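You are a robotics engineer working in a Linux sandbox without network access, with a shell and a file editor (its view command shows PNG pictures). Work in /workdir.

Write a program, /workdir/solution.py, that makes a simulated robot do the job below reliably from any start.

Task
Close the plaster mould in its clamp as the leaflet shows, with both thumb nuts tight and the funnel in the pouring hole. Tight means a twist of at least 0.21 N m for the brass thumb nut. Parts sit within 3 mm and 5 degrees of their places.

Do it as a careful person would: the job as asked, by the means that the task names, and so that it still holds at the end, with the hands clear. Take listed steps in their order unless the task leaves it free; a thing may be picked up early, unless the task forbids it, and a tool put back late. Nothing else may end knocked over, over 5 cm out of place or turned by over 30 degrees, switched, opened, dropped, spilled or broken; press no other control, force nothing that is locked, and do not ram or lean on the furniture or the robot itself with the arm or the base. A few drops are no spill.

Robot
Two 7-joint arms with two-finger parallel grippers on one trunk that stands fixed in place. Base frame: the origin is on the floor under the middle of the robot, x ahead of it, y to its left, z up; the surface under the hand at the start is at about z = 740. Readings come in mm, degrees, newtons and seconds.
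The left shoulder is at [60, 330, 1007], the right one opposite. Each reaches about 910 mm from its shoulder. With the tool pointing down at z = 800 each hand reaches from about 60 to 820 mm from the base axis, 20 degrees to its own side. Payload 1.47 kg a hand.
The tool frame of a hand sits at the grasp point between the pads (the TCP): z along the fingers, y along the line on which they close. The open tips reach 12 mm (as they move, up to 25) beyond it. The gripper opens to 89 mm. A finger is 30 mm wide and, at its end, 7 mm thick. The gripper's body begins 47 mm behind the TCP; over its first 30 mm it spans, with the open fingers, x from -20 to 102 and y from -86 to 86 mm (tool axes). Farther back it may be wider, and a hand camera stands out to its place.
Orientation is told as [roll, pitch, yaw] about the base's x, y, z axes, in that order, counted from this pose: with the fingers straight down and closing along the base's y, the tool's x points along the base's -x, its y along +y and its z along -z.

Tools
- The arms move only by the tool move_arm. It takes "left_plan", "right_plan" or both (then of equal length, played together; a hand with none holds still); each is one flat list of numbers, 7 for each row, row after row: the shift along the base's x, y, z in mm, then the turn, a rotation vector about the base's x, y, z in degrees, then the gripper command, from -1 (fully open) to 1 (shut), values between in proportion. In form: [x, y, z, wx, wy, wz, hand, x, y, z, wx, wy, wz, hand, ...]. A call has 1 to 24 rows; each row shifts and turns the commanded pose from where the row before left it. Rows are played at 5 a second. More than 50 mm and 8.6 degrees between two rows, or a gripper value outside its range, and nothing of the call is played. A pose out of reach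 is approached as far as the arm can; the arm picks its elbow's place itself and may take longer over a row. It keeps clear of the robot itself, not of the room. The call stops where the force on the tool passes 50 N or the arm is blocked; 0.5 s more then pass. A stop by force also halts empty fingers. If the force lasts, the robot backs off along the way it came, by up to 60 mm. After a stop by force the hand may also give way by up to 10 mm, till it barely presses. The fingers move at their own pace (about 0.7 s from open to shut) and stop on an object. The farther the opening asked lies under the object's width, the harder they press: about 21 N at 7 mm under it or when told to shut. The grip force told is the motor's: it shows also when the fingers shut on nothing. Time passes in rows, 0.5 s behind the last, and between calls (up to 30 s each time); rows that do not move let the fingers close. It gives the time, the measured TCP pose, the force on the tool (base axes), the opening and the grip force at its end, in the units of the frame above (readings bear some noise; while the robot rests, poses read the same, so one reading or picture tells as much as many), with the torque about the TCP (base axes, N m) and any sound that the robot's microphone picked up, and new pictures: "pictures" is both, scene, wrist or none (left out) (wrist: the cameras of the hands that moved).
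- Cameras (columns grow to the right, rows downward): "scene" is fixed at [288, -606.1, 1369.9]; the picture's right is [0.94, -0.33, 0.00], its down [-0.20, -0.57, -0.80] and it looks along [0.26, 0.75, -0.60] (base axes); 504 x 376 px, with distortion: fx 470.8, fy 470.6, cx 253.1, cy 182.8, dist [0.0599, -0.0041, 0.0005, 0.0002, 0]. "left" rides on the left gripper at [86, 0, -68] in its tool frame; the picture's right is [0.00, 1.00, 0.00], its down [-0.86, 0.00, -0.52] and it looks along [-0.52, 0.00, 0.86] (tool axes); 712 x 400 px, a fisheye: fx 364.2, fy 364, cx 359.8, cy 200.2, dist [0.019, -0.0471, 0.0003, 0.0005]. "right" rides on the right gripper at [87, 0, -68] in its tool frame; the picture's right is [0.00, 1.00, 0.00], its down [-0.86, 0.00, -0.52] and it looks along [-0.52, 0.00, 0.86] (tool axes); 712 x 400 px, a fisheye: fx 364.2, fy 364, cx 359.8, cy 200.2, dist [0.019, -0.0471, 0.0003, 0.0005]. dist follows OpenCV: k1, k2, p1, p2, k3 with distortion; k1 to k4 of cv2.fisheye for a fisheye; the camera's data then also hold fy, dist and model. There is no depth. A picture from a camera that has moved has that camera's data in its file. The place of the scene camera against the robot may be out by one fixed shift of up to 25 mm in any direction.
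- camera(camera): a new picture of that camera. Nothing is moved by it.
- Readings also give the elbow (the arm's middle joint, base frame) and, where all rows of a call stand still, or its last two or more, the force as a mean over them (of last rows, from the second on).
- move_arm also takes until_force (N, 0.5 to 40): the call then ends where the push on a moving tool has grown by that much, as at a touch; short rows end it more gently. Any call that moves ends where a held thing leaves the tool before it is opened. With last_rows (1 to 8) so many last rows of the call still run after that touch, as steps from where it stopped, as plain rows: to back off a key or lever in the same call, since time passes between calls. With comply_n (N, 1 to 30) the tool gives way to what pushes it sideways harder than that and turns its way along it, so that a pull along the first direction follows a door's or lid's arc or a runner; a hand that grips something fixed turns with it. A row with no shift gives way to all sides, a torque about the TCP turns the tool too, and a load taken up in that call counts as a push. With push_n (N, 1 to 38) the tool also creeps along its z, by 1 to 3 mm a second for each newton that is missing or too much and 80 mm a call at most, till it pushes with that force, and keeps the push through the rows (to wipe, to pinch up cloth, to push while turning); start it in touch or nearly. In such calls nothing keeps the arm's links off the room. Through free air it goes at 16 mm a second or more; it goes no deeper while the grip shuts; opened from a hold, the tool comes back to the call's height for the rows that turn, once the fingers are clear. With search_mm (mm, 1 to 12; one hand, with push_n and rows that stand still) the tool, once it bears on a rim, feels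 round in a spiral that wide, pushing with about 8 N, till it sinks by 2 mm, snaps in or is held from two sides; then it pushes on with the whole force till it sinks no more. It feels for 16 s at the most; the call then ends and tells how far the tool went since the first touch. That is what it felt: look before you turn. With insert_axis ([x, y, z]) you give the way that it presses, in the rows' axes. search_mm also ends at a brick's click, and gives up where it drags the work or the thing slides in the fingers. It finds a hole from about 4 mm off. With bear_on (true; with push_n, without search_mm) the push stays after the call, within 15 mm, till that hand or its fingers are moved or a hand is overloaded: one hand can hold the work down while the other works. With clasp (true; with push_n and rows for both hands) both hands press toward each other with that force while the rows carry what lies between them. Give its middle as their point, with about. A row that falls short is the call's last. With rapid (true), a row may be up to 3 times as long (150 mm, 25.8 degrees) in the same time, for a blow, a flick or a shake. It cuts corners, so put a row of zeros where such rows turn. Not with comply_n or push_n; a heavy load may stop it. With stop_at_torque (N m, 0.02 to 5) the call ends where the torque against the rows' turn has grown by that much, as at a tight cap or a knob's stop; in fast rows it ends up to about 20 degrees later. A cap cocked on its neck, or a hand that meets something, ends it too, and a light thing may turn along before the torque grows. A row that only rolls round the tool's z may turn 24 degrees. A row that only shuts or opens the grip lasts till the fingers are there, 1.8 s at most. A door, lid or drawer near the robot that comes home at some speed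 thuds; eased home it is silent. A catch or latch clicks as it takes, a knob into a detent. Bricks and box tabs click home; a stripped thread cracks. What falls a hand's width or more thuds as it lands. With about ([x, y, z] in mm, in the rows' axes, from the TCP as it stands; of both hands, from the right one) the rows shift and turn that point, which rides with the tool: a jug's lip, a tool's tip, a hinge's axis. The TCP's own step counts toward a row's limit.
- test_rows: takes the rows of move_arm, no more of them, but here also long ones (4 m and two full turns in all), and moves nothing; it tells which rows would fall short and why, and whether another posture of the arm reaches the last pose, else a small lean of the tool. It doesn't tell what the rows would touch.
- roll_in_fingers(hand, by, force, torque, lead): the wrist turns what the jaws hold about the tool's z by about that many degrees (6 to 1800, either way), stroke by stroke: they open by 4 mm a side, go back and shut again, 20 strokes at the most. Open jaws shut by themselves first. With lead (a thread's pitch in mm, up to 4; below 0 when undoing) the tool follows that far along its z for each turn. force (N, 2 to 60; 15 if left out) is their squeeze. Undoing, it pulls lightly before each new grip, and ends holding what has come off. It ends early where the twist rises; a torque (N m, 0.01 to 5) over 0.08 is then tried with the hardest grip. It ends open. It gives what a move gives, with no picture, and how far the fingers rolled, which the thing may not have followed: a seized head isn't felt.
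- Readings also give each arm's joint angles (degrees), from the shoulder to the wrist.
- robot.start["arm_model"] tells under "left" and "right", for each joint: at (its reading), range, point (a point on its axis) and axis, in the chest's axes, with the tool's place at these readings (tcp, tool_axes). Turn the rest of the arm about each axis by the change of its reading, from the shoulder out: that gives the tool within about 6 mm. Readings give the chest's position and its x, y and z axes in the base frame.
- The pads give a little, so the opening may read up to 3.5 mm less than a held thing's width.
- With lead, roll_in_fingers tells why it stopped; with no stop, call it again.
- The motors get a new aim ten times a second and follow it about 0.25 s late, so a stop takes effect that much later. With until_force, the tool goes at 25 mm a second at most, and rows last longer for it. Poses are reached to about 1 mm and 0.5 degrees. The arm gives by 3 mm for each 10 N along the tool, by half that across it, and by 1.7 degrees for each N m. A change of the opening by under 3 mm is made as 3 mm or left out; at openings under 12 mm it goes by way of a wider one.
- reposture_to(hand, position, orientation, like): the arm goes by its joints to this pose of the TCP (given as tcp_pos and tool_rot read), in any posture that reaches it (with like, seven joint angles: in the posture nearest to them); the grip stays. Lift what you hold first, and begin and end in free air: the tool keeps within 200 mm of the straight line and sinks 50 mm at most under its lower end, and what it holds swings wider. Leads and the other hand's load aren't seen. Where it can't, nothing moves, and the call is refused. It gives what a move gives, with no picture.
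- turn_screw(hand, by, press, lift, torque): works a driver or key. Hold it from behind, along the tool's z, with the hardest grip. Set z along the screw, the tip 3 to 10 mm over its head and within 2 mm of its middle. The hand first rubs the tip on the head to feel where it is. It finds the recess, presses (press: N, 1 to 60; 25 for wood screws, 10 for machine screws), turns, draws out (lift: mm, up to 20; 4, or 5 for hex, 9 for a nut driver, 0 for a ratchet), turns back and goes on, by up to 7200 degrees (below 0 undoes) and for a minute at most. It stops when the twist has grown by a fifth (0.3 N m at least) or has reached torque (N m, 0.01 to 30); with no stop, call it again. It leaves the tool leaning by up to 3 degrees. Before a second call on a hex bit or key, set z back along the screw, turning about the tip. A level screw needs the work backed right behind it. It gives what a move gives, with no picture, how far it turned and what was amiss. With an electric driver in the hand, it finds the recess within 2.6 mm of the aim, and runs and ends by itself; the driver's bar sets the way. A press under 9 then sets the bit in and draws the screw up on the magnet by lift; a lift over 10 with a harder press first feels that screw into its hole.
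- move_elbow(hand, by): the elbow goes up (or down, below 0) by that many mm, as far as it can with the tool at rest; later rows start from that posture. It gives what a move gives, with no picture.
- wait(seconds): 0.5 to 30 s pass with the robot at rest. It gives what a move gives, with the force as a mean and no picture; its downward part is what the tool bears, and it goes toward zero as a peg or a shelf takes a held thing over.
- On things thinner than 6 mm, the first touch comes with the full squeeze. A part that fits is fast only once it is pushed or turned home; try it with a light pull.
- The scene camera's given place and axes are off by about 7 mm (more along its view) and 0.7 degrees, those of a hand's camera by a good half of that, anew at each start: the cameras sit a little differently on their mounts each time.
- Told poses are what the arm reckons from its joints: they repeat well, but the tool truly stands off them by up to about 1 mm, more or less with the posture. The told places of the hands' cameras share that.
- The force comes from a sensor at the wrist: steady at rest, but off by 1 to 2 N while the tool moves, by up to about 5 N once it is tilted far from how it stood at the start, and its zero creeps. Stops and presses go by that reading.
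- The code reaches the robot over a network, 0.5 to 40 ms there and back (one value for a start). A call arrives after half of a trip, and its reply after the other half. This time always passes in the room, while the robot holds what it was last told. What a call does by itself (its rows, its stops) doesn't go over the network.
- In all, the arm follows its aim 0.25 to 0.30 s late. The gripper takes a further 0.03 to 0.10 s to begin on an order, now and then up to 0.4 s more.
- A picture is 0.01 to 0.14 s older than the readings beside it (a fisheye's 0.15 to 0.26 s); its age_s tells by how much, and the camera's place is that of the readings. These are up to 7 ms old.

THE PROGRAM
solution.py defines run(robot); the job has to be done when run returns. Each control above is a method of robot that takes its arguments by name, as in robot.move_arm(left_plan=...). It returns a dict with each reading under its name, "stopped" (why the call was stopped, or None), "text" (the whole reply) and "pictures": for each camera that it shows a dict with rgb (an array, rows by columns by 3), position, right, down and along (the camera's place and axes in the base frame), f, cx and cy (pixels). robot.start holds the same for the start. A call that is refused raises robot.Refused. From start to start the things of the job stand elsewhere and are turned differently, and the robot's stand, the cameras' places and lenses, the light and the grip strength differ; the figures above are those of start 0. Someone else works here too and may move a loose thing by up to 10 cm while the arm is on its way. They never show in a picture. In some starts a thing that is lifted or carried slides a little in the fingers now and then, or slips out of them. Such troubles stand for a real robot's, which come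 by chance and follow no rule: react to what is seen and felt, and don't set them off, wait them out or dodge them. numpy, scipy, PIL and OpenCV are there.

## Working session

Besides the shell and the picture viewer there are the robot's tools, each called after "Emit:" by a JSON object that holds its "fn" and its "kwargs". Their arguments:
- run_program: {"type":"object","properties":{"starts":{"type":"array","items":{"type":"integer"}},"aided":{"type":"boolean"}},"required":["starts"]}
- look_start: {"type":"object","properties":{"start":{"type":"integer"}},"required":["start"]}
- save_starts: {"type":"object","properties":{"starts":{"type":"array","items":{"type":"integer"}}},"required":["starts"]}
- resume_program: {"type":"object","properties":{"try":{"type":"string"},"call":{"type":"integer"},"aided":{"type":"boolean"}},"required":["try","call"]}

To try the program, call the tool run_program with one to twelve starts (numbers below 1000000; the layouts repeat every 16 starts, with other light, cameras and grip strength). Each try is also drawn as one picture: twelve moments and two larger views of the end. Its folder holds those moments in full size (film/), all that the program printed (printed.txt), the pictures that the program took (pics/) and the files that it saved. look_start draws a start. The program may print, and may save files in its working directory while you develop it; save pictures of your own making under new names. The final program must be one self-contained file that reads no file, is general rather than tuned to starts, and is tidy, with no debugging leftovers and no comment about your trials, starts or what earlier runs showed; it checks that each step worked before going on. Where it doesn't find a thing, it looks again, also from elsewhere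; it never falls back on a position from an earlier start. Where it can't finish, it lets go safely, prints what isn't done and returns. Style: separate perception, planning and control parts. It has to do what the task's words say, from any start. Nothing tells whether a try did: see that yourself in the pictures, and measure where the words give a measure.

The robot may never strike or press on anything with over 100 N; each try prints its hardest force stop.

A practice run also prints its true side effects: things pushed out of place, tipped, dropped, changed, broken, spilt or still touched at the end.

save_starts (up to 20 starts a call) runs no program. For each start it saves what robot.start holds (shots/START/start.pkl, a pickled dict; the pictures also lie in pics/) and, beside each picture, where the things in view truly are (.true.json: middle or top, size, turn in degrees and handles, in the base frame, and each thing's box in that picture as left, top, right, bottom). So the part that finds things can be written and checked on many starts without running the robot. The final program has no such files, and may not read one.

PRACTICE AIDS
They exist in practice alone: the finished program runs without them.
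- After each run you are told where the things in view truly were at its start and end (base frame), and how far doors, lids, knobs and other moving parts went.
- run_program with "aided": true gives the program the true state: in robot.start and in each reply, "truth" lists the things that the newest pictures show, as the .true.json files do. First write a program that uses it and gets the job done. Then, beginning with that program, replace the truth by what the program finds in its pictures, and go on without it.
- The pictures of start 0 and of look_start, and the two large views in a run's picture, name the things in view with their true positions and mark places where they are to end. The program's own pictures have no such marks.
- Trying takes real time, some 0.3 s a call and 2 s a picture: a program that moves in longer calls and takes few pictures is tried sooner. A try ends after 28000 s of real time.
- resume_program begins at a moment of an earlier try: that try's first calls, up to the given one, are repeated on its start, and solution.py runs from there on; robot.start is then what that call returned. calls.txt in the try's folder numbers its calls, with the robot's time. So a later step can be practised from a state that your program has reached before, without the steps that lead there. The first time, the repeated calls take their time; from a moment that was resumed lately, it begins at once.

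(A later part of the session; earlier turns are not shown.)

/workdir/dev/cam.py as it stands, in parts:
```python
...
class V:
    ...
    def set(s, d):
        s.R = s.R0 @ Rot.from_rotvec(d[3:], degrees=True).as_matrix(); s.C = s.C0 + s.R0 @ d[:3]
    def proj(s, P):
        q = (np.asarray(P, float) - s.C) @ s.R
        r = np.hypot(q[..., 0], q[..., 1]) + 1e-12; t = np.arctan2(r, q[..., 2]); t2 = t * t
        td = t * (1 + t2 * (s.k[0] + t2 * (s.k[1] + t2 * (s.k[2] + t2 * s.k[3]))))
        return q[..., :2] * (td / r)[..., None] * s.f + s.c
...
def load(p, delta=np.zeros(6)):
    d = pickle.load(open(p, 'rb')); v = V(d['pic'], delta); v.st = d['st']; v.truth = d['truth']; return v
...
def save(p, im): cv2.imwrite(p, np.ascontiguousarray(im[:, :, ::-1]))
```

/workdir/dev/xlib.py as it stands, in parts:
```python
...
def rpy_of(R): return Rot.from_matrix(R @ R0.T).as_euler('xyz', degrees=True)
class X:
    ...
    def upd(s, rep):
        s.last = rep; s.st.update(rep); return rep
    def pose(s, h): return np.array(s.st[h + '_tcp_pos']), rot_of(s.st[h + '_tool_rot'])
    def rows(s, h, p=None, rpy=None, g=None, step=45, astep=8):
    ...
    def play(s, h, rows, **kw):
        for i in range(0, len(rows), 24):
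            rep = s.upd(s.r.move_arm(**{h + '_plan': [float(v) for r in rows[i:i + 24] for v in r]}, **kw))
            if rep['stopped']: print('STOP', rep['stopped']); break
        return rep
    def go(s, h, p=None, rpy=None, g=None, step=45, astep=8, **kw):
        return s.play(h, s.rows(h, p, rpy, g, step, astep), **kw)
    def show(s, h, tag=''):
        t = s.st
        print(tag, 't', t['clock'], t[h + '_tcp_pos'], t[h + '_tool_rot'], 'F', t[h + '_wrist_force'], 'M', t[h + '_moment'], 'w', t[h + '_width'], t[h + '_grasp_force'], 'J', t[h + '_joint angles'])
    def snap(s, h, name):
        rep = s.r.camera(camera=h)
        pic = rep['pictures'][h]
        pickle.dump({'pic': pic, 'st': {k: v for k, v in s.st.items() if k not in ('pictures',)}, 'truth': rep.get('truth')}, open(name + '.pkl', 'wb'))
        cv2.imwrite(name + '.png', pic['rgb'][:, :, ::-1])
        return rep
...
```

View /workdir/runs/006_start11/film.png

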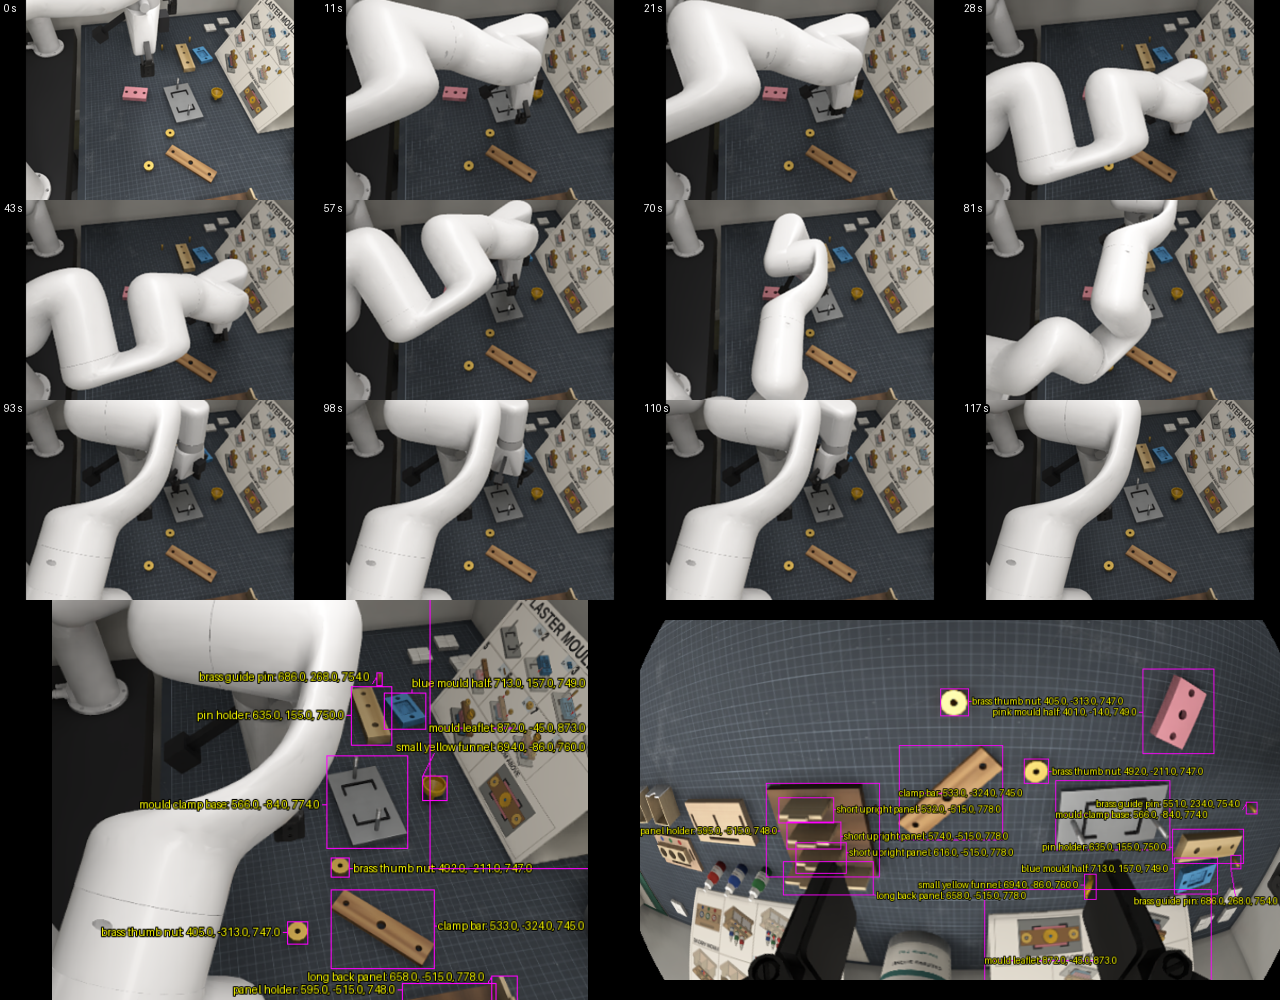

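```bash
cd /workdir/dev; cat > kin.py <<'E'
import numpy as np, pickle
from scipy.spatial.transform import Rotation as Rot
R0 = np.diag([-1.0, 1.0, -1.0])
def rot_of(rpy): return Rot.from_euler('xyz', rpy, degrees=True).as_matrix() @ R0
def spin(axis, deg):
    a = np.radians(deg); x, y, z = axis
    K = np.array([[0, -z, y], [z, 0, -x], [-y, x, 0]])
    return np.eye(3) + np.sin(a) * K + (1 - np.cos(a)) * K @ K
class Kin:
    def __init__(s, start, side):
        m = start['arm_model'][side]; A = np.array(start['chest axes']).T; o = np.array(start['chest position'])
        s.q0 = np.array(m['at']); s.lim = np.array(m['range'])
        s.pts = np.array(m['point']) @ A.T + o; s.ax = np.array(m['axis']) @ A.T; s.ax /= np.linalg.norm(s.ax, axis=1)[:, None]
        s.tcp = A @ m['tcp'] + o; s.Rt = A @ np.array(m['tool_axes']).T
    def fk(s, q):
        R = np.eye(3); t = np.zeros(3); P = []; Z = []
        for i in range(7):
            P.append(R @ s.pts[i] + t); Z.append(R @ s.ax[i])
            S = spin(s.ax[i], q[i] - s.q0[i]); t = t + R @ (s.pts[i] - S @ s.pts[i]); R = R @ S
        return R @ s.tcp + t, R @ s.Rt, np.array(P), np.array(Z)
E
python3 - <<'E'
from kin import *
np.set_printoptions(precision=1,suppress=True,linewidth=150)
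st=pickle.load(open('/workdir/shots/11/start.pkl','rb'))
k=Kin(st,'left')
for q in ([-25.0, 83.9, 119.8, 100.6, -77.9, 117.2, -100.4],[-99.6, -37.7, 107.6, 156.8, -41.9, -34.8, -112.5],[0,0,0,90,0,90,0],[0,60,0,30,0,90,0]):
    p,R,P,Z=k.fk(q); print(p,'\n',P,'\n',R)
k=Kin(st,'right')
for q in ([0,0,0,90,0,90,0],[0,60,0,30,0,90,0],[30,30,0,90,0,60,-90]):
    p,R,P,Z=k.fk(q); print(p,P[3],P[4],'\n',R)
for s in range(16):
    st=pickle.load(open(f'/workdir/shots/{s}/start.pkl','rb')); print(s,st['pictures']['scene']['position'],st['left_tcp_pos'],st['right_tcp_pos'],st['left_joint angles'],st['pictures']['left']['f'],st['pictures']['left']['cx'],st['pictures']['left']['cy'],st['pictures']['left']['dist'], st['pictures']['left']['rgb'].shape)
E
```

```text
[480.5  55.8 993. ] 
 [[  60.   330.2 1006.9]
 [  60.   330.2 1006.9]
 [ 323.9  453.5 1038.1]
 [ 340.7  411.  1064. ]
 [ 464.6  132.8 1238.9]
 [ 464.6  132.8 1238.9]
 [ 478.8   57.1 1142.8]] 
 [[-1.  0.  0.]
 [ 0.  1. -0.]
 [-0. -0. -1.]]
[479.7 234.1 780.9] 
 [[  60.   330.2 1006.9]
 [  60.   330.2 1006.9]
 [  89.9  153.6 1238.7]
 [ 141.4  149.6 1229. ]
 [ 314.3  305.1  965.9]
 [ 314.3  305.1  965.9]
 [ 393.8  234.6  903.6]] 
 [[-0.8 -0.   0.6]
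 [-0.   1.  -0. ]
 [-0.6 -0.  -0.8]]
[ 531.1  330.4 1130.7] 
 [[  60.   330.2 1006.9]
 [  60.   330.2 1006.9]
 [  59.9  330.2 1299.9]
 [ 112.5  330.3 1299.9]
 [ 455.   330.4 1377.4]
 [ 455.   330.4 1377.4]
 [ 531.   330.4 1280.5]] 
 [[ 1.  0.  0.]
 [ 0. -1. -0.]
 [ 0.  0. -1.]]
[758.5 330.5 938.7] 
 [[  60.   330.2 1006.9]
 [  60.   330.2 1006.9]
 [ 313.7  330.3 1153.4]
 [ 340.   330.4 1107.9]
 [ 682.4  330.5 1185.4]
 [ 682.4  330.5 1185.4]
 [ 758.5  330.5 1088.5]] 
 [[ 1.  0.  0.]
 [ 0. -1. -0.]
 [ 0.  0. -1.]]
[ 531.3 -329.7 1130.6] [ 112.8 -329.8 1299.9] [ 455.3 -329.7 1377.4] 
 [[ 1.  0. -0.]
 [ 0. -1. -0.]
 [-0.  0. -1.]]
[ 758.7 -329.6  938.6] [ 340.2 -329.7 1107.9] [ 682.8 -329.6 1185.4] 
 [[ 1.  0. -0.]
 [ 0. -1. -0.]
 [-0.  0. -1.]]
[582.6 -28.  883.4] [ 226.5 -233.7 1234.4] [ 516.9  -66.  1130.2] 
 [[-0.5  0.9 -0. ]
 [ 0.9  0.5 -0. ]
 [-0.  -0.  -1. ]]
0 [ 288.  -606.1 1369.9] [356.4, 162.7, 1091.5] [363.0, -146.6, 1085.4] [61.5, -29.7, -23.6, 121.4, -11.5, 86.2, -138.5] 364.2 359.8 200.2 [ 0. -0.  0.  0.] (400, 712, 3)
1 [ 323.6 -487.1 1509.6] [439.0, 238.2, 1012.6] [374.0, -117.1, 1074.3] [55.6, -21.5, -36.5, 126.3, -13.2, 71.7, -154.8] 364.2 359.8 200.2 [ 0. -0.  0.  0.] (400, 712, 3)
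2 [ 209.4  -68.5 1730.4] [431.5, 166.5, 1065.5] [435.6, -245.3, 1013.8] [39.6, -14.7, -13.8, 115.6, -3.5, 78.7, -153.1] 364.2 359.8 200.2 [ 0. -0.  0.  0.] (400, 712, 3)
3 [ 386.2 -770.5 1445.8] [595.3, 271.2, 996.4] [403.0, -226.9, 1072.5] [-25.3, 14.8, 35.9, 96.7, -9.0, 71.5, -167.4] 364.2 359.8 200.2 [ 0. -0.  0.  0.] (400, 712, 3)
4 [ 316.8 -722.4 1345.9] [444.9, 128.9, 1020.1] [418.4, -197.5, 1056.6] [49.5, -9.0, -20.5, 117.3, -3.3, 71.2, -149.6] 364.2 359.8 200.2 [ 0. -0.  0.  0.] (400, 712, 3)
5 [ 368.8 -737.3 1402.3] [422.5, 188.9, 1025.2] [422.4, -189.0, 1007.6] [38.7, -17.9, -15.2, 124.9, -4.9, 72.5, -154.4] 364.2 359.8 200.2 [ 0. -0.  0.  0.] (400, 712, 3)
6 [ 304.8  213.5 1731. ] [499.2, 323.2, 1011.9] [426.2, -180.7, 1047.3] [75.7, -20.9, -66.0, 116.7, -19.8, 73.1, -162.8] 364.2 359.8 200.2 [ 0. -0.  0.  0.] (400, 712, 3)
7 [ 403.   -20.7 1660.8] [357.7, 160.1, 1093.0] [441.2, -140.4, 992.1] [61.4, -29.1, -23.4, 120.9, -11.2, 86.2, -138.6] 364.2 359.8 200.2 [ 0. -0.  0.  0.] (400, 712, 3)
8 [ 209.1 -963.7 1597.7] [367.7, 135.1, 1087.8] [405.8, -222.1, 1085.8] [61.2, -24.2, -22.6, 118.6, -9.1, 84.0, -138.6] 364.2 359.8 200.2 [ 0. -0.  0.  0.] (400, 712, 3)
9 [ 356.   -45.9 1733.3] [441.9, 221.2, 1036.6] [443.9, -217.9, 1077.8] [34.4, -16.5, -16.2, 121.8, -4.7, 74.2, -159.8] 364.2 359.8 200.2 [ 0. -0.  0.  0.] (400, 712, 3)
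10 [ 243.3 -815.3 1709.8] [428.8, 173.1, 1023.4] [484.2, -130.1, 990.4] [39.2, -15.4, -14.4, 123.1, -4.0, 71.9, -153.4] 364.2 359.8 200.2 [ 0. -0.  0.  0.] (400, 712, 3)
11 [ 356.7 -673.2 1497.2] [566.2, 190.2, 984.4] [423.8, -186.9, 1064.7] [0.9, 10.4, 15.9, 101.8, -3.0, 68.2, -162.3] 364.2 359.8 200.2 [ 0. -0.  0.  0.] (400, 712, 3)
12 [ 345.5  147.8 1730.4] [414.8, 204.9, 1062.2] [434.1, -161.2, 998.5] [37.9, -20.8, -15.3, 121.3, -5.5, 79.0, -155.4] 364.2 359.8 200.2 [ 0. -0.  0.  0.] (400, 712, 3)
13 [ 127.8 -365.  1595.1] [430.7, 169.3, 1047.8] [553.5, -314.2, 1023.3] [39.7, -15.1, -14.3, 118.8, -3.8, 75.9, -153.2] 364.2 359.8 200.2 [ 0. -0.  0.  0.] (400, 712, 3)
14 [ 382.  -712.  1362.1] [418.7, 197.6, 1058.2] [435.5, -156.0, 997.7] [26.5, -18.8, -5.3, 120.9, -1.7, 77.9, -158.3] 364.2 359.8 200.2 [ 0. -0.  0.  0.] (400, 712, 3)
15 [ 331.8  265.6 1770.4] [382.4, 81.5, 1089.1] [475.4, -249.7, 988.8] [42.3, -13.7, -4.0, 111.2, -1.0, 82.6, -141.5] 364.2 359.8 200.2 [ 0. -0.  0.  0.] (400, 712, 3)
```

```bash
cd /workdir; cat >> dev/kin.py <<'E'
    def ik(s, p, R, j7sign=None):
        sh = s.pts[0]; sg = np.sign(sh[1]); w = p - R[:, 2] * 200
        az = np.degrees(np.arctan2(w[1] - sh[1], w[0] - sh[0]))
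        q = np.array([-sg * az, 30, 0, 90, 0, 60, 0.0])
        _, Rq, _, Z = s.fk(q)
        d = Rot.from_matrix(R @ Rq.T).as_quat(canonical=True); q[6] = np.degrees(2 * np.arctan2(d[:3] @ Z[6], d[3]))
        for it in range(40):
            pq, Rq, P, Z = s.fk(q)
            e = np.r_[p - pq, 200 * Rot.from_matrix(R @ Rq.T).as_rotvec(), -np.radians(q[2]) * 200]
            if np.abs(e).max() < 0.05: return q
            J = np.vstack([np.cross(Z, pq - P).T, 200 * Z.T, [0, 0, 200, 0, 0, 0, 0]])
            dq = np.degrees(np.linalg.solve(J.T @ J + 25 * np.eye(7), J.T @ e))
            q = q + dq * min(1, 20 / np.abs(dq).max())
        return None
E
cat > dev/e4.py <<'E'
def run(robot):
    np.set_printoptions(precision=2, suppress=True, linewidth=170)
    x = X(robot); K = {h: Kin(robot.start, h) for h in ('left', 'right')}
    def rp(h, p, rpy):
        q = K[h].ik(np.array(p, float), rot_of(rpy))
        rep = x.upd(robot.reposture_to(hand=h, position=p, orientation=rpy, like=[float(v) for v in q])); x.show(h, str(q.round())); return rep
    rp('left', [400, 300, 1050], [0, 0, 40])
    h = 'right'
    rep = rp(h, [560, -100, 900], [0, 0, -30]); print(rep['text'][-300:])
    c = np.array([560, -100, 900.0]); rng = np.random.default_rng(0)
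    def mv(d, n=1, z=0, **kw):
        nonlocal c
        d = np.array(d, float); c = c + d
        x.play(h, [list(d / n) + [0, 0, 0, -1]] * n + [[0] * 6 + [-1]] * z, **kw)
        print(d, n, z, 'err', np.array(x.st[h + '_tcp_pos']) - c, np.array(x.st[h + '_tool_rot']) - [0, 0, -30], x.st['clock'])
    mv([0, 0, 0])
    for k in range(6): mv(rng.normal(size=3) * 15 * [1, 1, 0.3], 2, 0); mv([0, 0, 0], 1, 2)
    print('slow')
    for k in range(6): mv(rng.normal(size=3) * 4, 8, 2)
    print('down')
    for k in range(12): mv([0, 0, -3], 2, 0)
    print('down until')
    mv([0, 0, 30], 2, 0)
    for k in range(10): mv([0, 0, -3], 3, 0, until_force=5)
    print('small')
    for k in range(10): mv([0.2, 0, 0])
    for k in range(10): mv([0, 0.2, 0])
    rp('right', [520, -60, 950], [0, 0, -90])
    rp('left', [480, 110, 905], [-50, 0, 0][::1] and list(rpy_of(Rot.from_euler('x', -45, degrees=True).as_matrix() @ rot_of([0, 0, 90]))))
    x.snap('left', 'g1')
    x.go('right', g=0.3); x.snap('left', 'g2')
    x.go('right', [520, -60, 950], [0, 0, -130], g=0.3); x.go('right', [520, -60, 950], [0, 0, -180], g=0.3); x.upd(robot.wait(seconds=0.5)); x.snap('left', 'g3')
    x.go('right', g=-1);x.upd(robot.wait(seconds=0.5)); x.snap('left', 'g4')
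    x.snap('scene', 'g5')
E
cat dev/xlib.py dev/kin.py dev/e4.py > solution.py; sed -i 's/\[-50, 0, 0\]\[::1\] and list(\(rpy_of.*\)))$/[float(v) for v in \1])/' solution.py; grep -n "480, 110" solution.py
```

```text
103:    rp('left', [480, 110, 905], [float(v) for v in rpy_of(Rot.from_euler('x', -45, degrees=True).as_matrix() @ rot_of([0, 0, 90]))])
```

Emit:
{"fn": "run_program", "kwargs": {"starts": [0]}}

```text
start 0: the program ran to its end; ended at 83 s after 77 calls; force stops 0; side effects: none; picture: runs/007_start0/film.png
truly, at the start (base frame, mm): mould clamp base middle [613.0, 58.0, 774.0], turned 90.0 degrees; blue mould half middle [371.0, 117.0, 749.0], turned 26.0 degrees; pink mould half middle [489.0, -191.0, 749.0], turned -112.0 degrees; clamp bar middle [629.0, -185.0, 745.0], turned 109.0 degrees; brass guide pin middle [533.0, 299.0, 754.0], turned -115.0 degrees; brass guide pin middle [743.0, -27.0, 754.0], turned -83.0 degrees; small yellow funnel middle [552.0, 191.0, 760.0], turned -139.0 degrees; brass thumb nut middle [433.0, -46.0, 747.0], turned -1.0 degrees; brass thumb nut middle [726.0, -140.0, 747.0], turned 28.0 degrees; short upright panel middle [532.0, -415.0, 778.0], turned -90.0 degrees
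truly, at the end (base frame, mm): mould clamp base middle [613.0, 58.0, 774.0], turned 90.0 degrees; blue mould half middle [371.0, 117.0, 749.0], turned 26.0 degrees; pink mould half middle [489.0, -191.0, 749.0], turned -112.0 degrees; clamp bar middle [629.0, -185.0, 745.0], turned 109.0 degrees; brass guide pin middle [533.0, 299.0, 754.0], turned -115.0 degrees; brass guide pin middle [743.0, -27.0, 754.0], turned -83.0 degrees; small yellow funnel middle [552.0, 191.0, 760.0], turned -139.0 degrees; brass thumb nut middle [433.0, -46.0, 747.0], turned -1.0 degrees; brass thumb nut middle [726.0, -140.0, 747.0], turned 28.0 degrees; pin holder middle [635.0, 255.0, 750.0], turned -90.0 degrees; short upright panel middle [532.0, -415.0, 778.0], turned -90.0 degrees; mould leaflet middle [876.0, 98.0, 873.0], turned -91.0 degrees; short upright panel middle [574.0, -415.0, 778.0], turned -90.0 degrees; short upright panel middle [616.0, -415.0, 778.0], turned -90.0 degrees; panel holder middle [595.0, -415.0, 748.0], turned -90.0 degrees; long back panel middle [658.0, -415.0, 778.0], turned -90.0 degrees
.  0. -3.] 2 0 err [ 0.66  0.13 -0.48] [-0.1  0.1 -0.2] 42.8
[ 0.  0. -3.] 2 0 err [ 0.86  0.03 -0.58] [-0.1  0.1 -0.2] 43.7
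down until
[ 0.  0. 30.] 2 0 err [-0.24 -0.07 -0.18] [-0.1  0.1 -0.2] 44.7
[ 0.  0. -3.] 3 0 err [ 0.36  0.03 -0.28] [-0.1  0.1 -0.2] 45.8
[ 0.  0. -3.] 3 0 err [ 0.36  0.33 -0.68] [-0.1  0.1 -0.2] 47.0
[ 0.  0. -3.] 3 0 err [ 0.46  0.03 -0.78] [-0.1  0.1 -0.2] 48.1
[ 0.  0. -3.] 3 0 err [ 0.46  0.33 -0.18] [-0.1  0.1 -0.2] 49.3
[ 0.  0. -3.] 3 0 err [ 0.56  0.43 -0.58] [-0.1  0.1 -0.2] 50.4
[ 0.  0. -3.] 3 0 err [ 0.36  0.03 -0.18] [-0.1  0.1 -0.2] 51.7
[ 0.  0. -3.] 3 0 err [ 0.16 -0.17 -0.68] [-0.1  0.1 -0.2] 52.9
[ 0.  0. -3.] 3 0 err [ 0.36 -0.07 -0.58] [-0.1  0.1 -0.2] 54.0
[ 0.  0. -3.] 3 0 err [ 0.56 -0.07  0.12] [-0.1  0.1 -0.2] 55.2
[ 0.  0. -3.] 3 0 err [ 0.56  0.23 -0.48] [-0.1  0.1 -0.2] 56.3
small
[0.2 0.  0. ] 1 0 err [ 0.46  0.23 -0.28] [-0.1  0.1 -0.2] 57.1
[0.2 0.  0. ] 1 0 err [ 0.26  0.23 -0.28] [-0.1  0.1 -0.2] 57.8
[0.2 0.  0. ] 1 0 err [ 0.06  0.23 -0.28] [-0.1  0.1 -0.2] 58.6
[0.2 0.  0. ] 1 0 err [ 0.66 -0.17 -0.38] [-0.1  0.1 -0.2] 59.3
[0.2 0.  0. ] 1 0 err [ 0.36 -0.07 -0.38] [-0.1  0.1 -0.2] 60.1
[0.2 0.  0. ] 1 0 err [ 0.16 -0.07 -0.38] [-0.1  0.1 -0.2] 60.8
[0.2 0.  0. ] 1 0 err [-0.04 -0.07 -0.38] [-0.1  0.1 -0.2] 61.6
[0.2 0.  0. ] 1 0 err [-0.24 -0.07 -0.38] [-0.1  0.1 -0.2] 62.3
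[0.2 0.  0. ] 1 0 err [ 0.86 -0.57 -0.28] [-0.1  0.1 -0.2] 63.1
[0.2 0.  0. ] 1 0 err [ 0.66 -0.47 -0.28] [-0.1  0.1 -0.2] 63.8
[0.  0.2 0. ] 1 0 err [ 0.76  0.33 -0.38] [-0.1  0.1 -0.2] 64.6
[0.  0.2 0. ] 1 0 err [ 0.76  0.03 -0.48] [-0.1  0.1 -0.2] 65.3
[0.  0.2 0. ] 1 0 err [ 0.76 -0.17 -0.48] [-0.1  0.1 -0.2] 66.1
[0.  0.2 0. ] 1 0 err [ 0.76 -0.37 -0.48] [-0.1  0.1 -0.2] 66.9
[0.  0.2 0. ] 1 0 err [ 0.76 -0.57 -0.48] [-0.1  0.1 -0.2] 67.6
[0.  0.2 0. ] 1 0 err [ 0.76 -0.77 -0.48] [-0.1  0.1 -0.2] 68.4
[0.  0.2 0. ] 1 0 err [ 0.06  0.53 -0.38] [-0.1  0.1 -0.2] 69.1
[0.  0.2 0. ] 1 0 err [ 0.16  0.13 -0.38] [-0.1  0.1 -0.2] 69.9
[0.  0.2 0. ] 1 0 err [ 0.16 -0.07 -0.38] [-0.1  0.1 -0.2] 70.6
[0.  0.2 0. ] 1 0 err [ 0.16 -0.27 -0.38] [-0.1  0.1 -0.2] 71.4
[ 30.  13.   0. 104.   0.  63. -60.] t 73.4 [519.6, -60.2, 949.9] [-0.2, 0.2, -89.9] F [-0.2, -0.3, -0.3] M [0.05, -0.03, 0.0] w 88.8 0.1 J [32.2, 12.8, -2.0, 103.8, 0.7, 63.4, -60.2]
[  12.    3.    0.  133.   60.   53. -121.] t 75.3 [480.5, 109.7, 905.0] [0.3, 44.9, 90.2] F [0.3, -0.3, 0.0] M [0.03, 0.02, -0.02] w 88.8 0.1 J [14.4, 2.9, -2.8, 132.5, 60.3, 53.0, -120.3]
```

```bash
cd /workdir; head -42 runs/007_start0/printed.txt | cut -c1-200; cd runs/007_start0; python3 - <<'E'
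import cv2,numpy as np
ims=[cv2.imread(f'g{i}.png') for i in (1,2,3,4)]
cv2.imwrite('/workdir/pics/g.png',np.vstack([np.hstack(ims[:2]),np.hstack(ims[2:])]))
E
```

```text
[   5.  -27.   -0.  129.    0.   78. -135.] t 1.9 [399.7, 300.0, 1049.7] [0.1, -0.1, 40.1] F [-0.1, 0.0, 0.3] M [0.01, -0.02, 0.0] w 88.8 0.0 J [6.3, -27.0, -0.9, 129.0, -0.5, 78.0, -134.3]
[  25.   19.    0.  104.   -0.   57. -125.] t 3.6 [560.1, -99.9, 900.1] [0.0, 0.1, -29.7] F [0.1, -0.2, 0.1] M [0.01, 0.01, -0.01] w 88.8 0.0 J [25.0, 18.9, -0.3, 103.8, 0.1, 57.3, -125.7]
force: [0.1, -0.2, 0.1]
right_moment: [0.01, 0.01, -0.01]
right_width: 88.8
right_grasp_force: 0.0
right_joint angles: [25.0, 18.9, -0.3, 103.8, 0.1, 57.3, -125.7]
right_elbow: [191.1, -269.0, 1267.0]
chest position: [0.1, -0.0, 1007.0]
chest axes: [[1.0, 0.0, 0.0], [0.0, 1.0, 0.0], [0.0, 0.0, 1.0]]
[0. 0. 0.] 1 0 err [ 0.   0.  -0.1] [-0.1  0.1 -0.2] 4.4
[ 1.89 -1.98  2.88] 2 0 err [-0.19  0.18  0.42] [-0.1  0.1 -0.2] 5.3
[0. 0. 0.] 1 2 err [-0.19  0.08  0.12] [-0.1  0.1 -0.2] 6.5
[ 1.57 -8.04  1.63] 2 0 err [ 0.04  0.12 -0.31] [-0.1  0.1 -0.2] 7.5
[0. 0. 0.] 1 2 err [ 0.04  0.42 -0.31] [-0.1  0.1 -0.2] 8.6
[19.56 14.21 -3.17] 2 0 err [-0.22  0.01 -0.14] [-0.1  0.1 -0.2] 9.6
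[0. 0. 0.] 1 2 err [-0.32 -0.09 -0.24] [-0.1  0.1 -0.2] 10.7
[-18.98  -9.35   0.19] 2 0 err [-0.24  0.06 -0.13] [ 0.   0.  -0.2] 11.7
[0. 0. 0.] 1 2 err [-0.04  0.16 -0.23] [-0.1  0.1 -0.2] 12.8
[-34.88  -3.28  -5.61] 2 0 err [ 0.04 -0.16  0.28] [ 0.   0.  -0.2] 13.8
[0. 0. 0.] 1 2 err [ 0.34 -0.36  0.08] [-0.1  0.1 -0.2] 14.9
[-10.98  -8.16  -1.42] 2 0 err [ 0.02 -0.39 -0.3 ] [ 0.   0.  -0.2] 15.8
[0. 0. 0.] 1 2 err [ 0.12 -0.19 -0.3 ] [-0.1  0.1 -0.2] 17.0
slow
[ 1.65  4.17 -0.51] 8 2 err [-0.23 -0.36 -0.48] [-0.1  0.1 -0.2] 19.6
[ 5.47 -2.66  1.41] 8 2 err [ 0.61  0.2  -0.49] [-0.1  0.1 -0.2] 22.1
[ 3.61  0.38 -2.97] 8 2 err [ 0.5  -0.28 -0.82] [-0.1  0.1 -0.2] 24.7
[-3.69 -1.83  0.88] 8 2 err [-0.02 -0.45 -0.7 ] [-0.1  0.1 -0.2] 27.2
[-4.04 -0.84 -0.64] 8 2 err [ 0.62 -0.71 -0.96] [-0.1  0.1 -0.2] 29.8
[2.16 0.86 1.42] 8 2 err [ 0.46  0.03 -0.18] [-0.1  0.1 -0.2] 32.3
down
[ 0.  0. -3.] 2 0 err [ 0.26  0.13 -0.38] [-0.1  0.1 -0.2] 33.3
[ 0.  0. -3.] 2 0 err [ 0.46 -0.07 -0.58] [-0.1  0.1 -0.2] 34.2
[ 0.  0. -3.] 2 0 err [ 0.66 -0.07 -0.68] [-0.1  0.1 -0.2] 35.2
[ 0.  0. -3.] 2 0 err [ 0.76  0.13 -0.58] [-0.1  0.1 -0.2] 36.1
[ 0.  0. -3.] 2 0 err [ 0.66  0.33 -0.58] [-0.1  0.1 -0.2] 37.1
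[ 0.  0. -3.] 2 0 err [ 0.76  0.23 -0.78] [-0.1  0.1 -0.2] 38.0
[ 0.  0. -3.] 2 0 err [ 0.76  0.23 -1.08] [-0.1  0.1 -0.2] 39.0
[ 0.  0. -3.] 2 0 err [0.96 0.23 0.02] [-0.1  0.1 -0.2] 39.9
[ 0.  0. -3.] 2 0 err [ 0.46 -0.07 -0.28] [-0.1  0.1 -0.2] 40.9
[ 0.  0. -3.] 2 0 err [ 0.36  0.03 -0.58] [-0.1  0.1 -0.2] 41.8
[ 0.  0. -3.] 2 0 err [ 0.66  0.13 -0.48] [-0.1  0.1 -0.2] 42.8
```

View /workdir/pics/g.png

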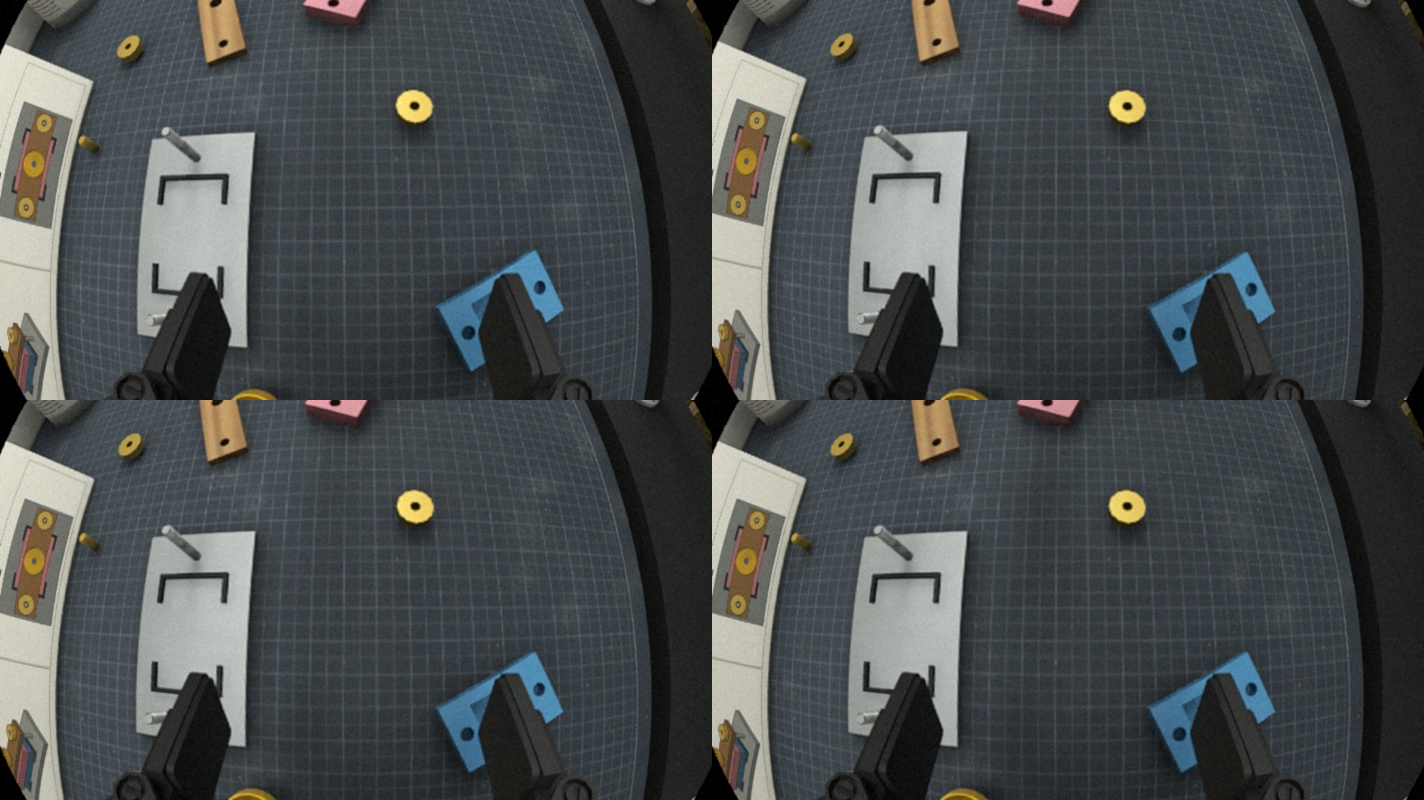

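```bash
cd /workdir/dev; cat > p0_head.py <<'E'
"""Close the plaster mould in its clamp, step by step as the leaflet shows.

Lengths are in mm, angles in degrees and poses are 4 x 4 matrices in the base frame.
The file has four parts: geometry, perception, planning and control.
"""
import itertools
from dataclasses import dataclass

import cv2
import numpy as np
from scipy import ndimage
from scipy.spatial.transform import Rotation

# ======================================================================================
# Geometry
# ======================================================================================

X, Y, Z = np.eye(3)
TOOL_DOWN = np.diag([-1.0, 1.0, -1.0, 1.0])


def shift(x=0.0, y=0.0, z=0.0):
    pose = np.eye(4)
    pose[:3, 3] = x, y, z
    return pose


def turn(axis, degrees=1.0):
    pose = np.eye(4)
    pose[:3, :3] = cv2.Rodrigues(np.radians(np.asarray(axis, float) * degrees))[0]
    return pose


def nudge(step):
    """The pose for a shift (first three numbers) and a rotation vector (last three)."""
    return shift(*step[:3]) @ turn(step[3:])


def inverse(pose):
    result = np.eye(4)
    result[:3, :3] = pose[:3, :3].T
    result[:3, 3] = -pose[:3, :3].T @ pose[:3, 3]
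    return result


def apply(pose, points):
    return np.asarray(points, float) @ pose[:3, :3].T + pose[:3, 3]


def offset(start, goal):
    """Shift and rotation vector, in base axes, that lead from one pose to another."""
    rotation = Rotation.from_matrix(goal[:3, :3] @ start[:3, :3].T)
    return np.r_[goal[:3, 3] - start[:3, 3], rotation.as_rotvec(degrees=True)]


def placed(pose, position):
    result = pose.copy()
    result[:3, 3] = position
    return result


def unit(vectors):
    return vectors / (np.linalg.norm(vectors, axis=-1, keepdims=True) + 1e-12)


def heading(pose):
    return np.degrees(np.arctan2(pose[1, 0], pose[0, 0]))


def angle_between(a, b):
    return np.degrees(np.arccos(np.clip(unit(a) @ unit(b), -1.0, 1.0)))


def ring(radius, z, count=36, x=0.0):
    angles = np.arange(count) * 2 * np.pi / count
    return np.c_[x + radius * np.cos(angles), radius * np.sin(angles), np.full(count, z)]


def rectangle(length, width, z):
    return np.array([[length, width, 0], [-length, width, 0], [-length, -width, 0], [length, -width, 0]]) / 2 + z * Z


def corners(low, high):
    return np.array(list(itertools.product(*zip(low, high))), float)


def along_loop(loop, spacing, margin=0.0):
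    """Evenly spaced points on a closed polygon, each with the direction of its side."""
    sides = np.roll(loop, -1, axis=0) - loop
    lengths = np.linalg.norm(sides, axis=1)
    ends = np.cumsum(lengths)
    count = max(8, int(ends[-1] / spacing))
    marks = (np.arange(count) + 0.5) * ends[-1] / count
    side = np.searchsorted(ends, marks)
    into = marks - (ends - lengths)[side]
    keep = (into >= margin) & (lengths[side] - into >= margin)
    directions = unit(sides)[side]
    return (loop[side] + directions * into[:, None])[keep], directions[keep]

E
cat > geo_fit.py <<'E'
# offline: measure part geometry by multi-view edge fitting
from cam import *
from p0_head import *
from scipy.optimize import least_squares
np.set_printoptions(precision=2,suppress=True,linewidth=160)
def edges(v,P,T,reach,w=(1/3,1/3,1/3)):
    # loop is counter-clockwise seen from the eye with the bright side on its left
    uv=v.proj(P); t=unit(v.proj(P+0.1*T)-uv); n=np.c_[-t[:,1],t[:,0]]
    s=np.arange(-reach-1,reach+1.01,0.25)
    img=v.rgb.astype(np.float32)@np.float32(w)
    pr=0
    for o in (-1,0,1):
        g=(uv[:,None]+n[:,None]*s[None,:,None]+o*t[:,None]).astype(np.float32)
        pr=pr+cv2.remap(img,g[...,0],g[...,1],cv2.INTER_CUBIC)/3
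    d=-ndimage.gaussian_filter1d(pr,3,axis=1,order=1)*4
    d[:,:4]=-1e3;d[:,-4:]=-1e3
    k=d.argmax(1).clip(5,len(s)-6); i=np.arange(len(k)); a,b,c=d[i,k-1],d[i,k],d[i,k+1]
    off=s[k]+0.25*np.clip(0.5*(a-c)/(a-2*b+c-1e-9),-1,1)
    ok=(b>5)&(uv[:,0]>5)&(uv[:,0]<706)&(uv[:,1]>5)&(uv[:,1]<394)
    ok&=~((uv[:,1]>260)&((np.abs(uv[:,0]-170)<85)|(np.abs(uv[:,0]-550)<75)))
    return uv+n*off[:,None],n,ok
def base_model(g,eye,ref=None):
    H,fh,ix,iy,ox,oy,sx=g[:7]
    Ps=[];Ts=[]
    def seg(a,b,n):
        a=np.array(a,float);b=np.array(b,float);f=np.linspace(0.1,0.9,n)[:,None]
        Ps.append(a+(b-a)*f);Ts.append(np.tile(unit(b-a),(n,1)))
    r=rectangle(170,100,H)
    for i in range(4): seg(r[i],r[(i+1)%4],25)
    for sg in (1,-1):
        poly=np.array([[sx,oy],[ox,oy],[ox,-oy],[sx,-oy],[sx,-iy],[ix,-iy],[ix,iy],[sx,iy]])*sg
        for i in range(8):
            a,b=poly[i],poly[(i+1)%8]; d=b-a; out=np.array([-d[1],d[0]])
            z=H if out@(eye[:2]-a)>0 else H+fh
            seg([*a,z],[*b,z],[6,18,6,1,5,16,5,1][i])
    return np.vstack(Ps),np.vstack(Ts)
if __name__=='__main__':
  for hand in ('right','left'):
    vs=[load(f'/workdir/runs/006_start11/cal_{hand}_{i}.pkl') for i in range(9)]
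    if hand=='right': vs+=[load('/workdir/runs/005_start11/base_%s.pkl'%n) for n in ('850','900','top')]
    x=np.r_[np.zeros(6),566,-84,740,0,0,-85, 10,3,45,28,49,32,25,0]
    pose=lambda x:shift(*x[6:9])@turn([x[9],x[10],0])@turn(Z,x[11])
    for reach in (20,12,6,3,2,2):
        obs=[]
        for v in vs:
            v.set(x[:6]); eye=apply(inverse(pose(x)),v.C); P,T=base_model(x[12:],eye)
            if reach>6:P,T=P[:100],T[:100]
            obs.append((eye,)+edges(v,apply(pose(x),P),T@pose(x)[:3,:3].T,reach))
        x0=x.copy()
        def res(x):
            out=[]
            for v,(eye,uv,n,ok) in zip(vs,obs):
                v.set(x[:6]); P,_=base_model(x[12:],eye); P=P[:len(uv)]
                out.append((((v.proj(apply(pose(x),P))-uv)*n).sum(1)+x[19])[ok])
            res.parts=out
            return np.r_[np.concatenate(out),(x[8]-740)*100,(x[12:]-x0[12:])*(100 if reach>6 else .01)]
        x=least_squares(res,x,loss='soft_l1',f_scale=0.3).x; r=res(x)
    print(hand,'delta',x[:6],'base',x[6:12],'geo',x[12:],'med',[round(float(np.median(np.abs(p))),2) for p in res.parts])
    np.save(f'delta11_{hand}.npy',x[:6])
E
python3 geo_fit.py
```

```text
right delta [-2.56 -1.24 -0.75 -0.6  -0.09  1.04] base [566.88 -83.97 740.     0.08   0.13 -86.28] geo [12.74  4.45 45.05 27.91 48.46 31.29 24.48 -0.22] med [0.42, 0.55, 0.49, 0.19, 0.46, 0.47, 0.37, 0.41, 0.2, 0.4, 0.49, 1.11]
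left delta [ -3.38  -0.86 -12.15   0.02   0.26   0.29] base [565.78 -84.7  740.     0.01   0.24 -85.41] geo [12.32  4.87 44.96 27.93 48.5  31.44 24.44  0.07] med [0.24, 0.23, 0.19, 0.15, 0.25, 0.22, 0.11, 0.19, 0.19]
```

```bash
cd /workdir/dev; cat > geo2.py <<'E'
from geo_fit import *
# per-view free pose, shared geometry and lens
for hand in ('right','left'):
  for lens in (0,1):
    vs=[load(f'/workdir/runs/006_start11/cal_{hand}_{i}.pkl') for i in range(9)]
    d0=np.load(f'delta11_{hand}.npy'); B=shift(566.3,-84.3,740)@turn(Z,-86.28 if hand=='right' else -85.41)
    f0,c0,k0=vs[0].f.copy(),vs[0].c.copy(),vs[0].k.copy()
    x=np.r_[12,4.5,45,28,48.5,31.4,24.5,0, np.zeros(6), np.tile(d0,9)]
    def setv(v,i,x):
        v.set(x[14+6*i:20+6*i]); v.f=f0*(1+x[8]/100)*[1,1+x[13]/100]; v.c=c0+x[9:11]; v.k=k0+np.r_[x[11:13]/100,0,0]
    for reach in (4,2,2):
        obs=[]
        for i,v in enumerate(vs):
            setv(v,i,x); eye=apply(inverse(B),v.C); P,T=base_model(x,eye)
            obs.append((eye,)+edges(v,apply(B,P),T@B[:3,:3].T,reach))
        def res(x):
            out=[]
            for i,(v,(eye,uv,n,ok)) in enumerate(zip(vs,obs)):
                setv(v,i,x); P,_=base_model(x,eye)
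                out.append((((v.proj(apply(B,P))-uv)*n).sum(1)+x[7])[ok])
            res.parts=out
            return np.r_[np.concatenate(out),(x[0]-12)*100,x[8:14]*(.01 if lens else 100)]
        x=least_squares(res,x,loss='soft_l1',f_scale=0.3,x_scale='jac',max_nfev=15).x; r=res(x)
    print(hand,'geo',x[:8],'lens',x[8:14],'med',[round(float(np.median(np.abs(p))),2) for p in res.parts]); print(x[14:].reshape(-1,6))
E
python3 geo2.py
```

```text
right geo [12.    4.72 44.98 27.91 48.64 31.57 24.42  0.04] lens [ 0. -0. -0.  0.  0.  0.] med [0.15, 0.12, 0.16, 0.17, 0.19, 0.18, 0.15, 0.16, 0.16]
[[-1.74 -3.2  -1.04 -0.76 -0.38  0.94]
 [-2.19 -2.69 -0.82 -0.73 -0.39  0.93]
 [-3.36 -1.82 -0.41 -0.59 -0.15  1.05]
 [-0.39 -2.96 -0.92 -0.84 -0.54  0.81]
 [-0.33 -2.34 -1.07 -0.79 -0.57  0.8 ]
 [-1.16 -2.41 -0.9  -0.74 -0.36  0.84]
 [-3.57 -1.58 -1.08 -0.6   0.09  1.02]
 [-1.   -0.03 -0.73 -0.3  -0.51  0.8 ]
 [-2.44 -3.14 -1.45 -0.82 -0.17  0.95]]
right geo [12.    4.57 45.02 27.9  48.98 31.86 24.41  0.24] lens [ -1.97  -3.43 -12.86   6.06  -9.15  -0.29] med [0.16, 0.15, 0.09, 0.11, 0.11, 0.14, 0.08, 0.11, 0.17]
[[-2.2  -3.16  2.4   1.31 -0.81  0.93]
 [-2.53 -2.64  1.67  1.37 -0.82  0.9 ]
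 [-3.34 -0.93  2.21  1.75 -0.68  0.95]
 [-0.65 -1.9   1.66  1.54 -1.02  0.85]
 [-0.62 -1.39  1.53  1.56 -1.04  0.84]
 [-0.79 -2.33  2.08  1.34 -0.99  0.73]
 [-4.33 -0.97  2.19  1.62 -0.25  1.  ]
 [-1.41  0.58  1.97  1.96 -0.95  0.84]
 [-3.19 -3.44  3.18  1.17 -0.56  0.93]]
left geo [12.    4.8  44.95 27.93 48.56 31.5  24.42  0.1 ] lens [ 0. -0. -0.  0.  0.  0.] med [0.14, 0.13, 0.18, 0.16, 0.19, 0.19, 0.1, 0.19, 0.17]
[[ -2.    -2.16 -11.98  -0.32   0.1    0.22]
 [ -2.33  -1.78 -11.72  -0.35   0.05   0.24]
 [ -3.98  -1.66 -11.91  -0.11   0.56   0.45]
 [ -1.95  -1.44 -11.8   -0.24  -0.17   0.11]
 [ -3.36  -0.14 -12.08   0.18   0.13   0.23]
 [ -3.61  -1.98 -11.05  -0.25   0.32   0.33]
 [ -2.99  -2.07 -11.95  -0.34   0.3    0.26]
 [ -3.89  -1.81 -12.11  -0.13   0.56   0.41]
 [ -3.66  -1.99 -11.86  -0.25   0.37   0.26]]
left geo [12.    4.6  44.99 27.91 48.96 31.87 24.38  0.35] lens [ -2.03  -2.75 -15.57   6.24  -9.83  -0.12] med [0.15, 0.16, 0.1, 0.1, 0.14, 0.14, 0.1, 0.11, 0.14]
[[-2.49 -3.1  -8.37  1.98 -0.22  0.2 ]
 [-2.69 -2.41 -9.09  2.   -0.27  0.21]
 [-3.85 -1.3  -9.21  2.52  0.12  0.32]
 [-2.09 -0.91 -9.12  2.43 -0.58  0.14]
 [-3.58 -0.26 -9.28  2.68 -0.24  0.19]
 [-3.18 -2.48 -7.86  2.14 -0.2   0.19]
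 [-4.06 -2.15 -8.65  2.15  0.13  0.21]
 [-3.89 -1.3  -9.22  2.52  0.14  0.31]
 [-4.28 -3.56 -7.11  1.95  0.05  0.24]]
```

```bash
cd /workdir/dev; cat > geo3.py <<'E'
from geo_fit import *
ims=[]
for hand,i in (('right',1),('right',2),('left',1),('left',3)):
    v=load(f'/workdir/runs/006_start11/cal_{hand}_{i}.pkl')
    x=np.load(f'delta11_{hand}.npy'); B=shift(566.3,-84.3,740)@turn(Z,-86.28 if hand=='right' else -85.41)
    g=[12,4.7,45,27.9,48.6,31.5,24.4]
    for reach in (4,2,2):
        v.set(x); eye=apply(inverse(B),v.C); P,T=base_model(g,eye); P=apply(B,P); uv,n,ok=edges(v,P,T@B[:3,:3].T,reach)
        def res(x): v.set(x); return (((v.proj(P)-uv)*n).sum(1))[ok]
        x=least_squares(res,x,loss='soft_l1',f_scale=0.3).x
    v.set(x); p=v.proj(P); r=((uv-p)*n).sum(1)
    im=cv2.resize(v.rgb,None,fx=2,fy=2,interpolation=cv2.INTER_CUBIC)
    for a,b,c in zip(p[ok],n[ok],r[ok]):
        cv2.line(im,tuple(np.int32((a*2+.5)*16)),tuple(np.int32((a*2+.5+b*c*50)*16)),(255,0,0),1,cv2.LINE_AA,4)
    ims.append(im[:640,300:1150])
save('/workdir/pics/r3.png',np.vstack([np.hstack(ims[:2]),np.hstack(ims[2:])]))
E
python3 geo3.py
```

```text
(no output)
```

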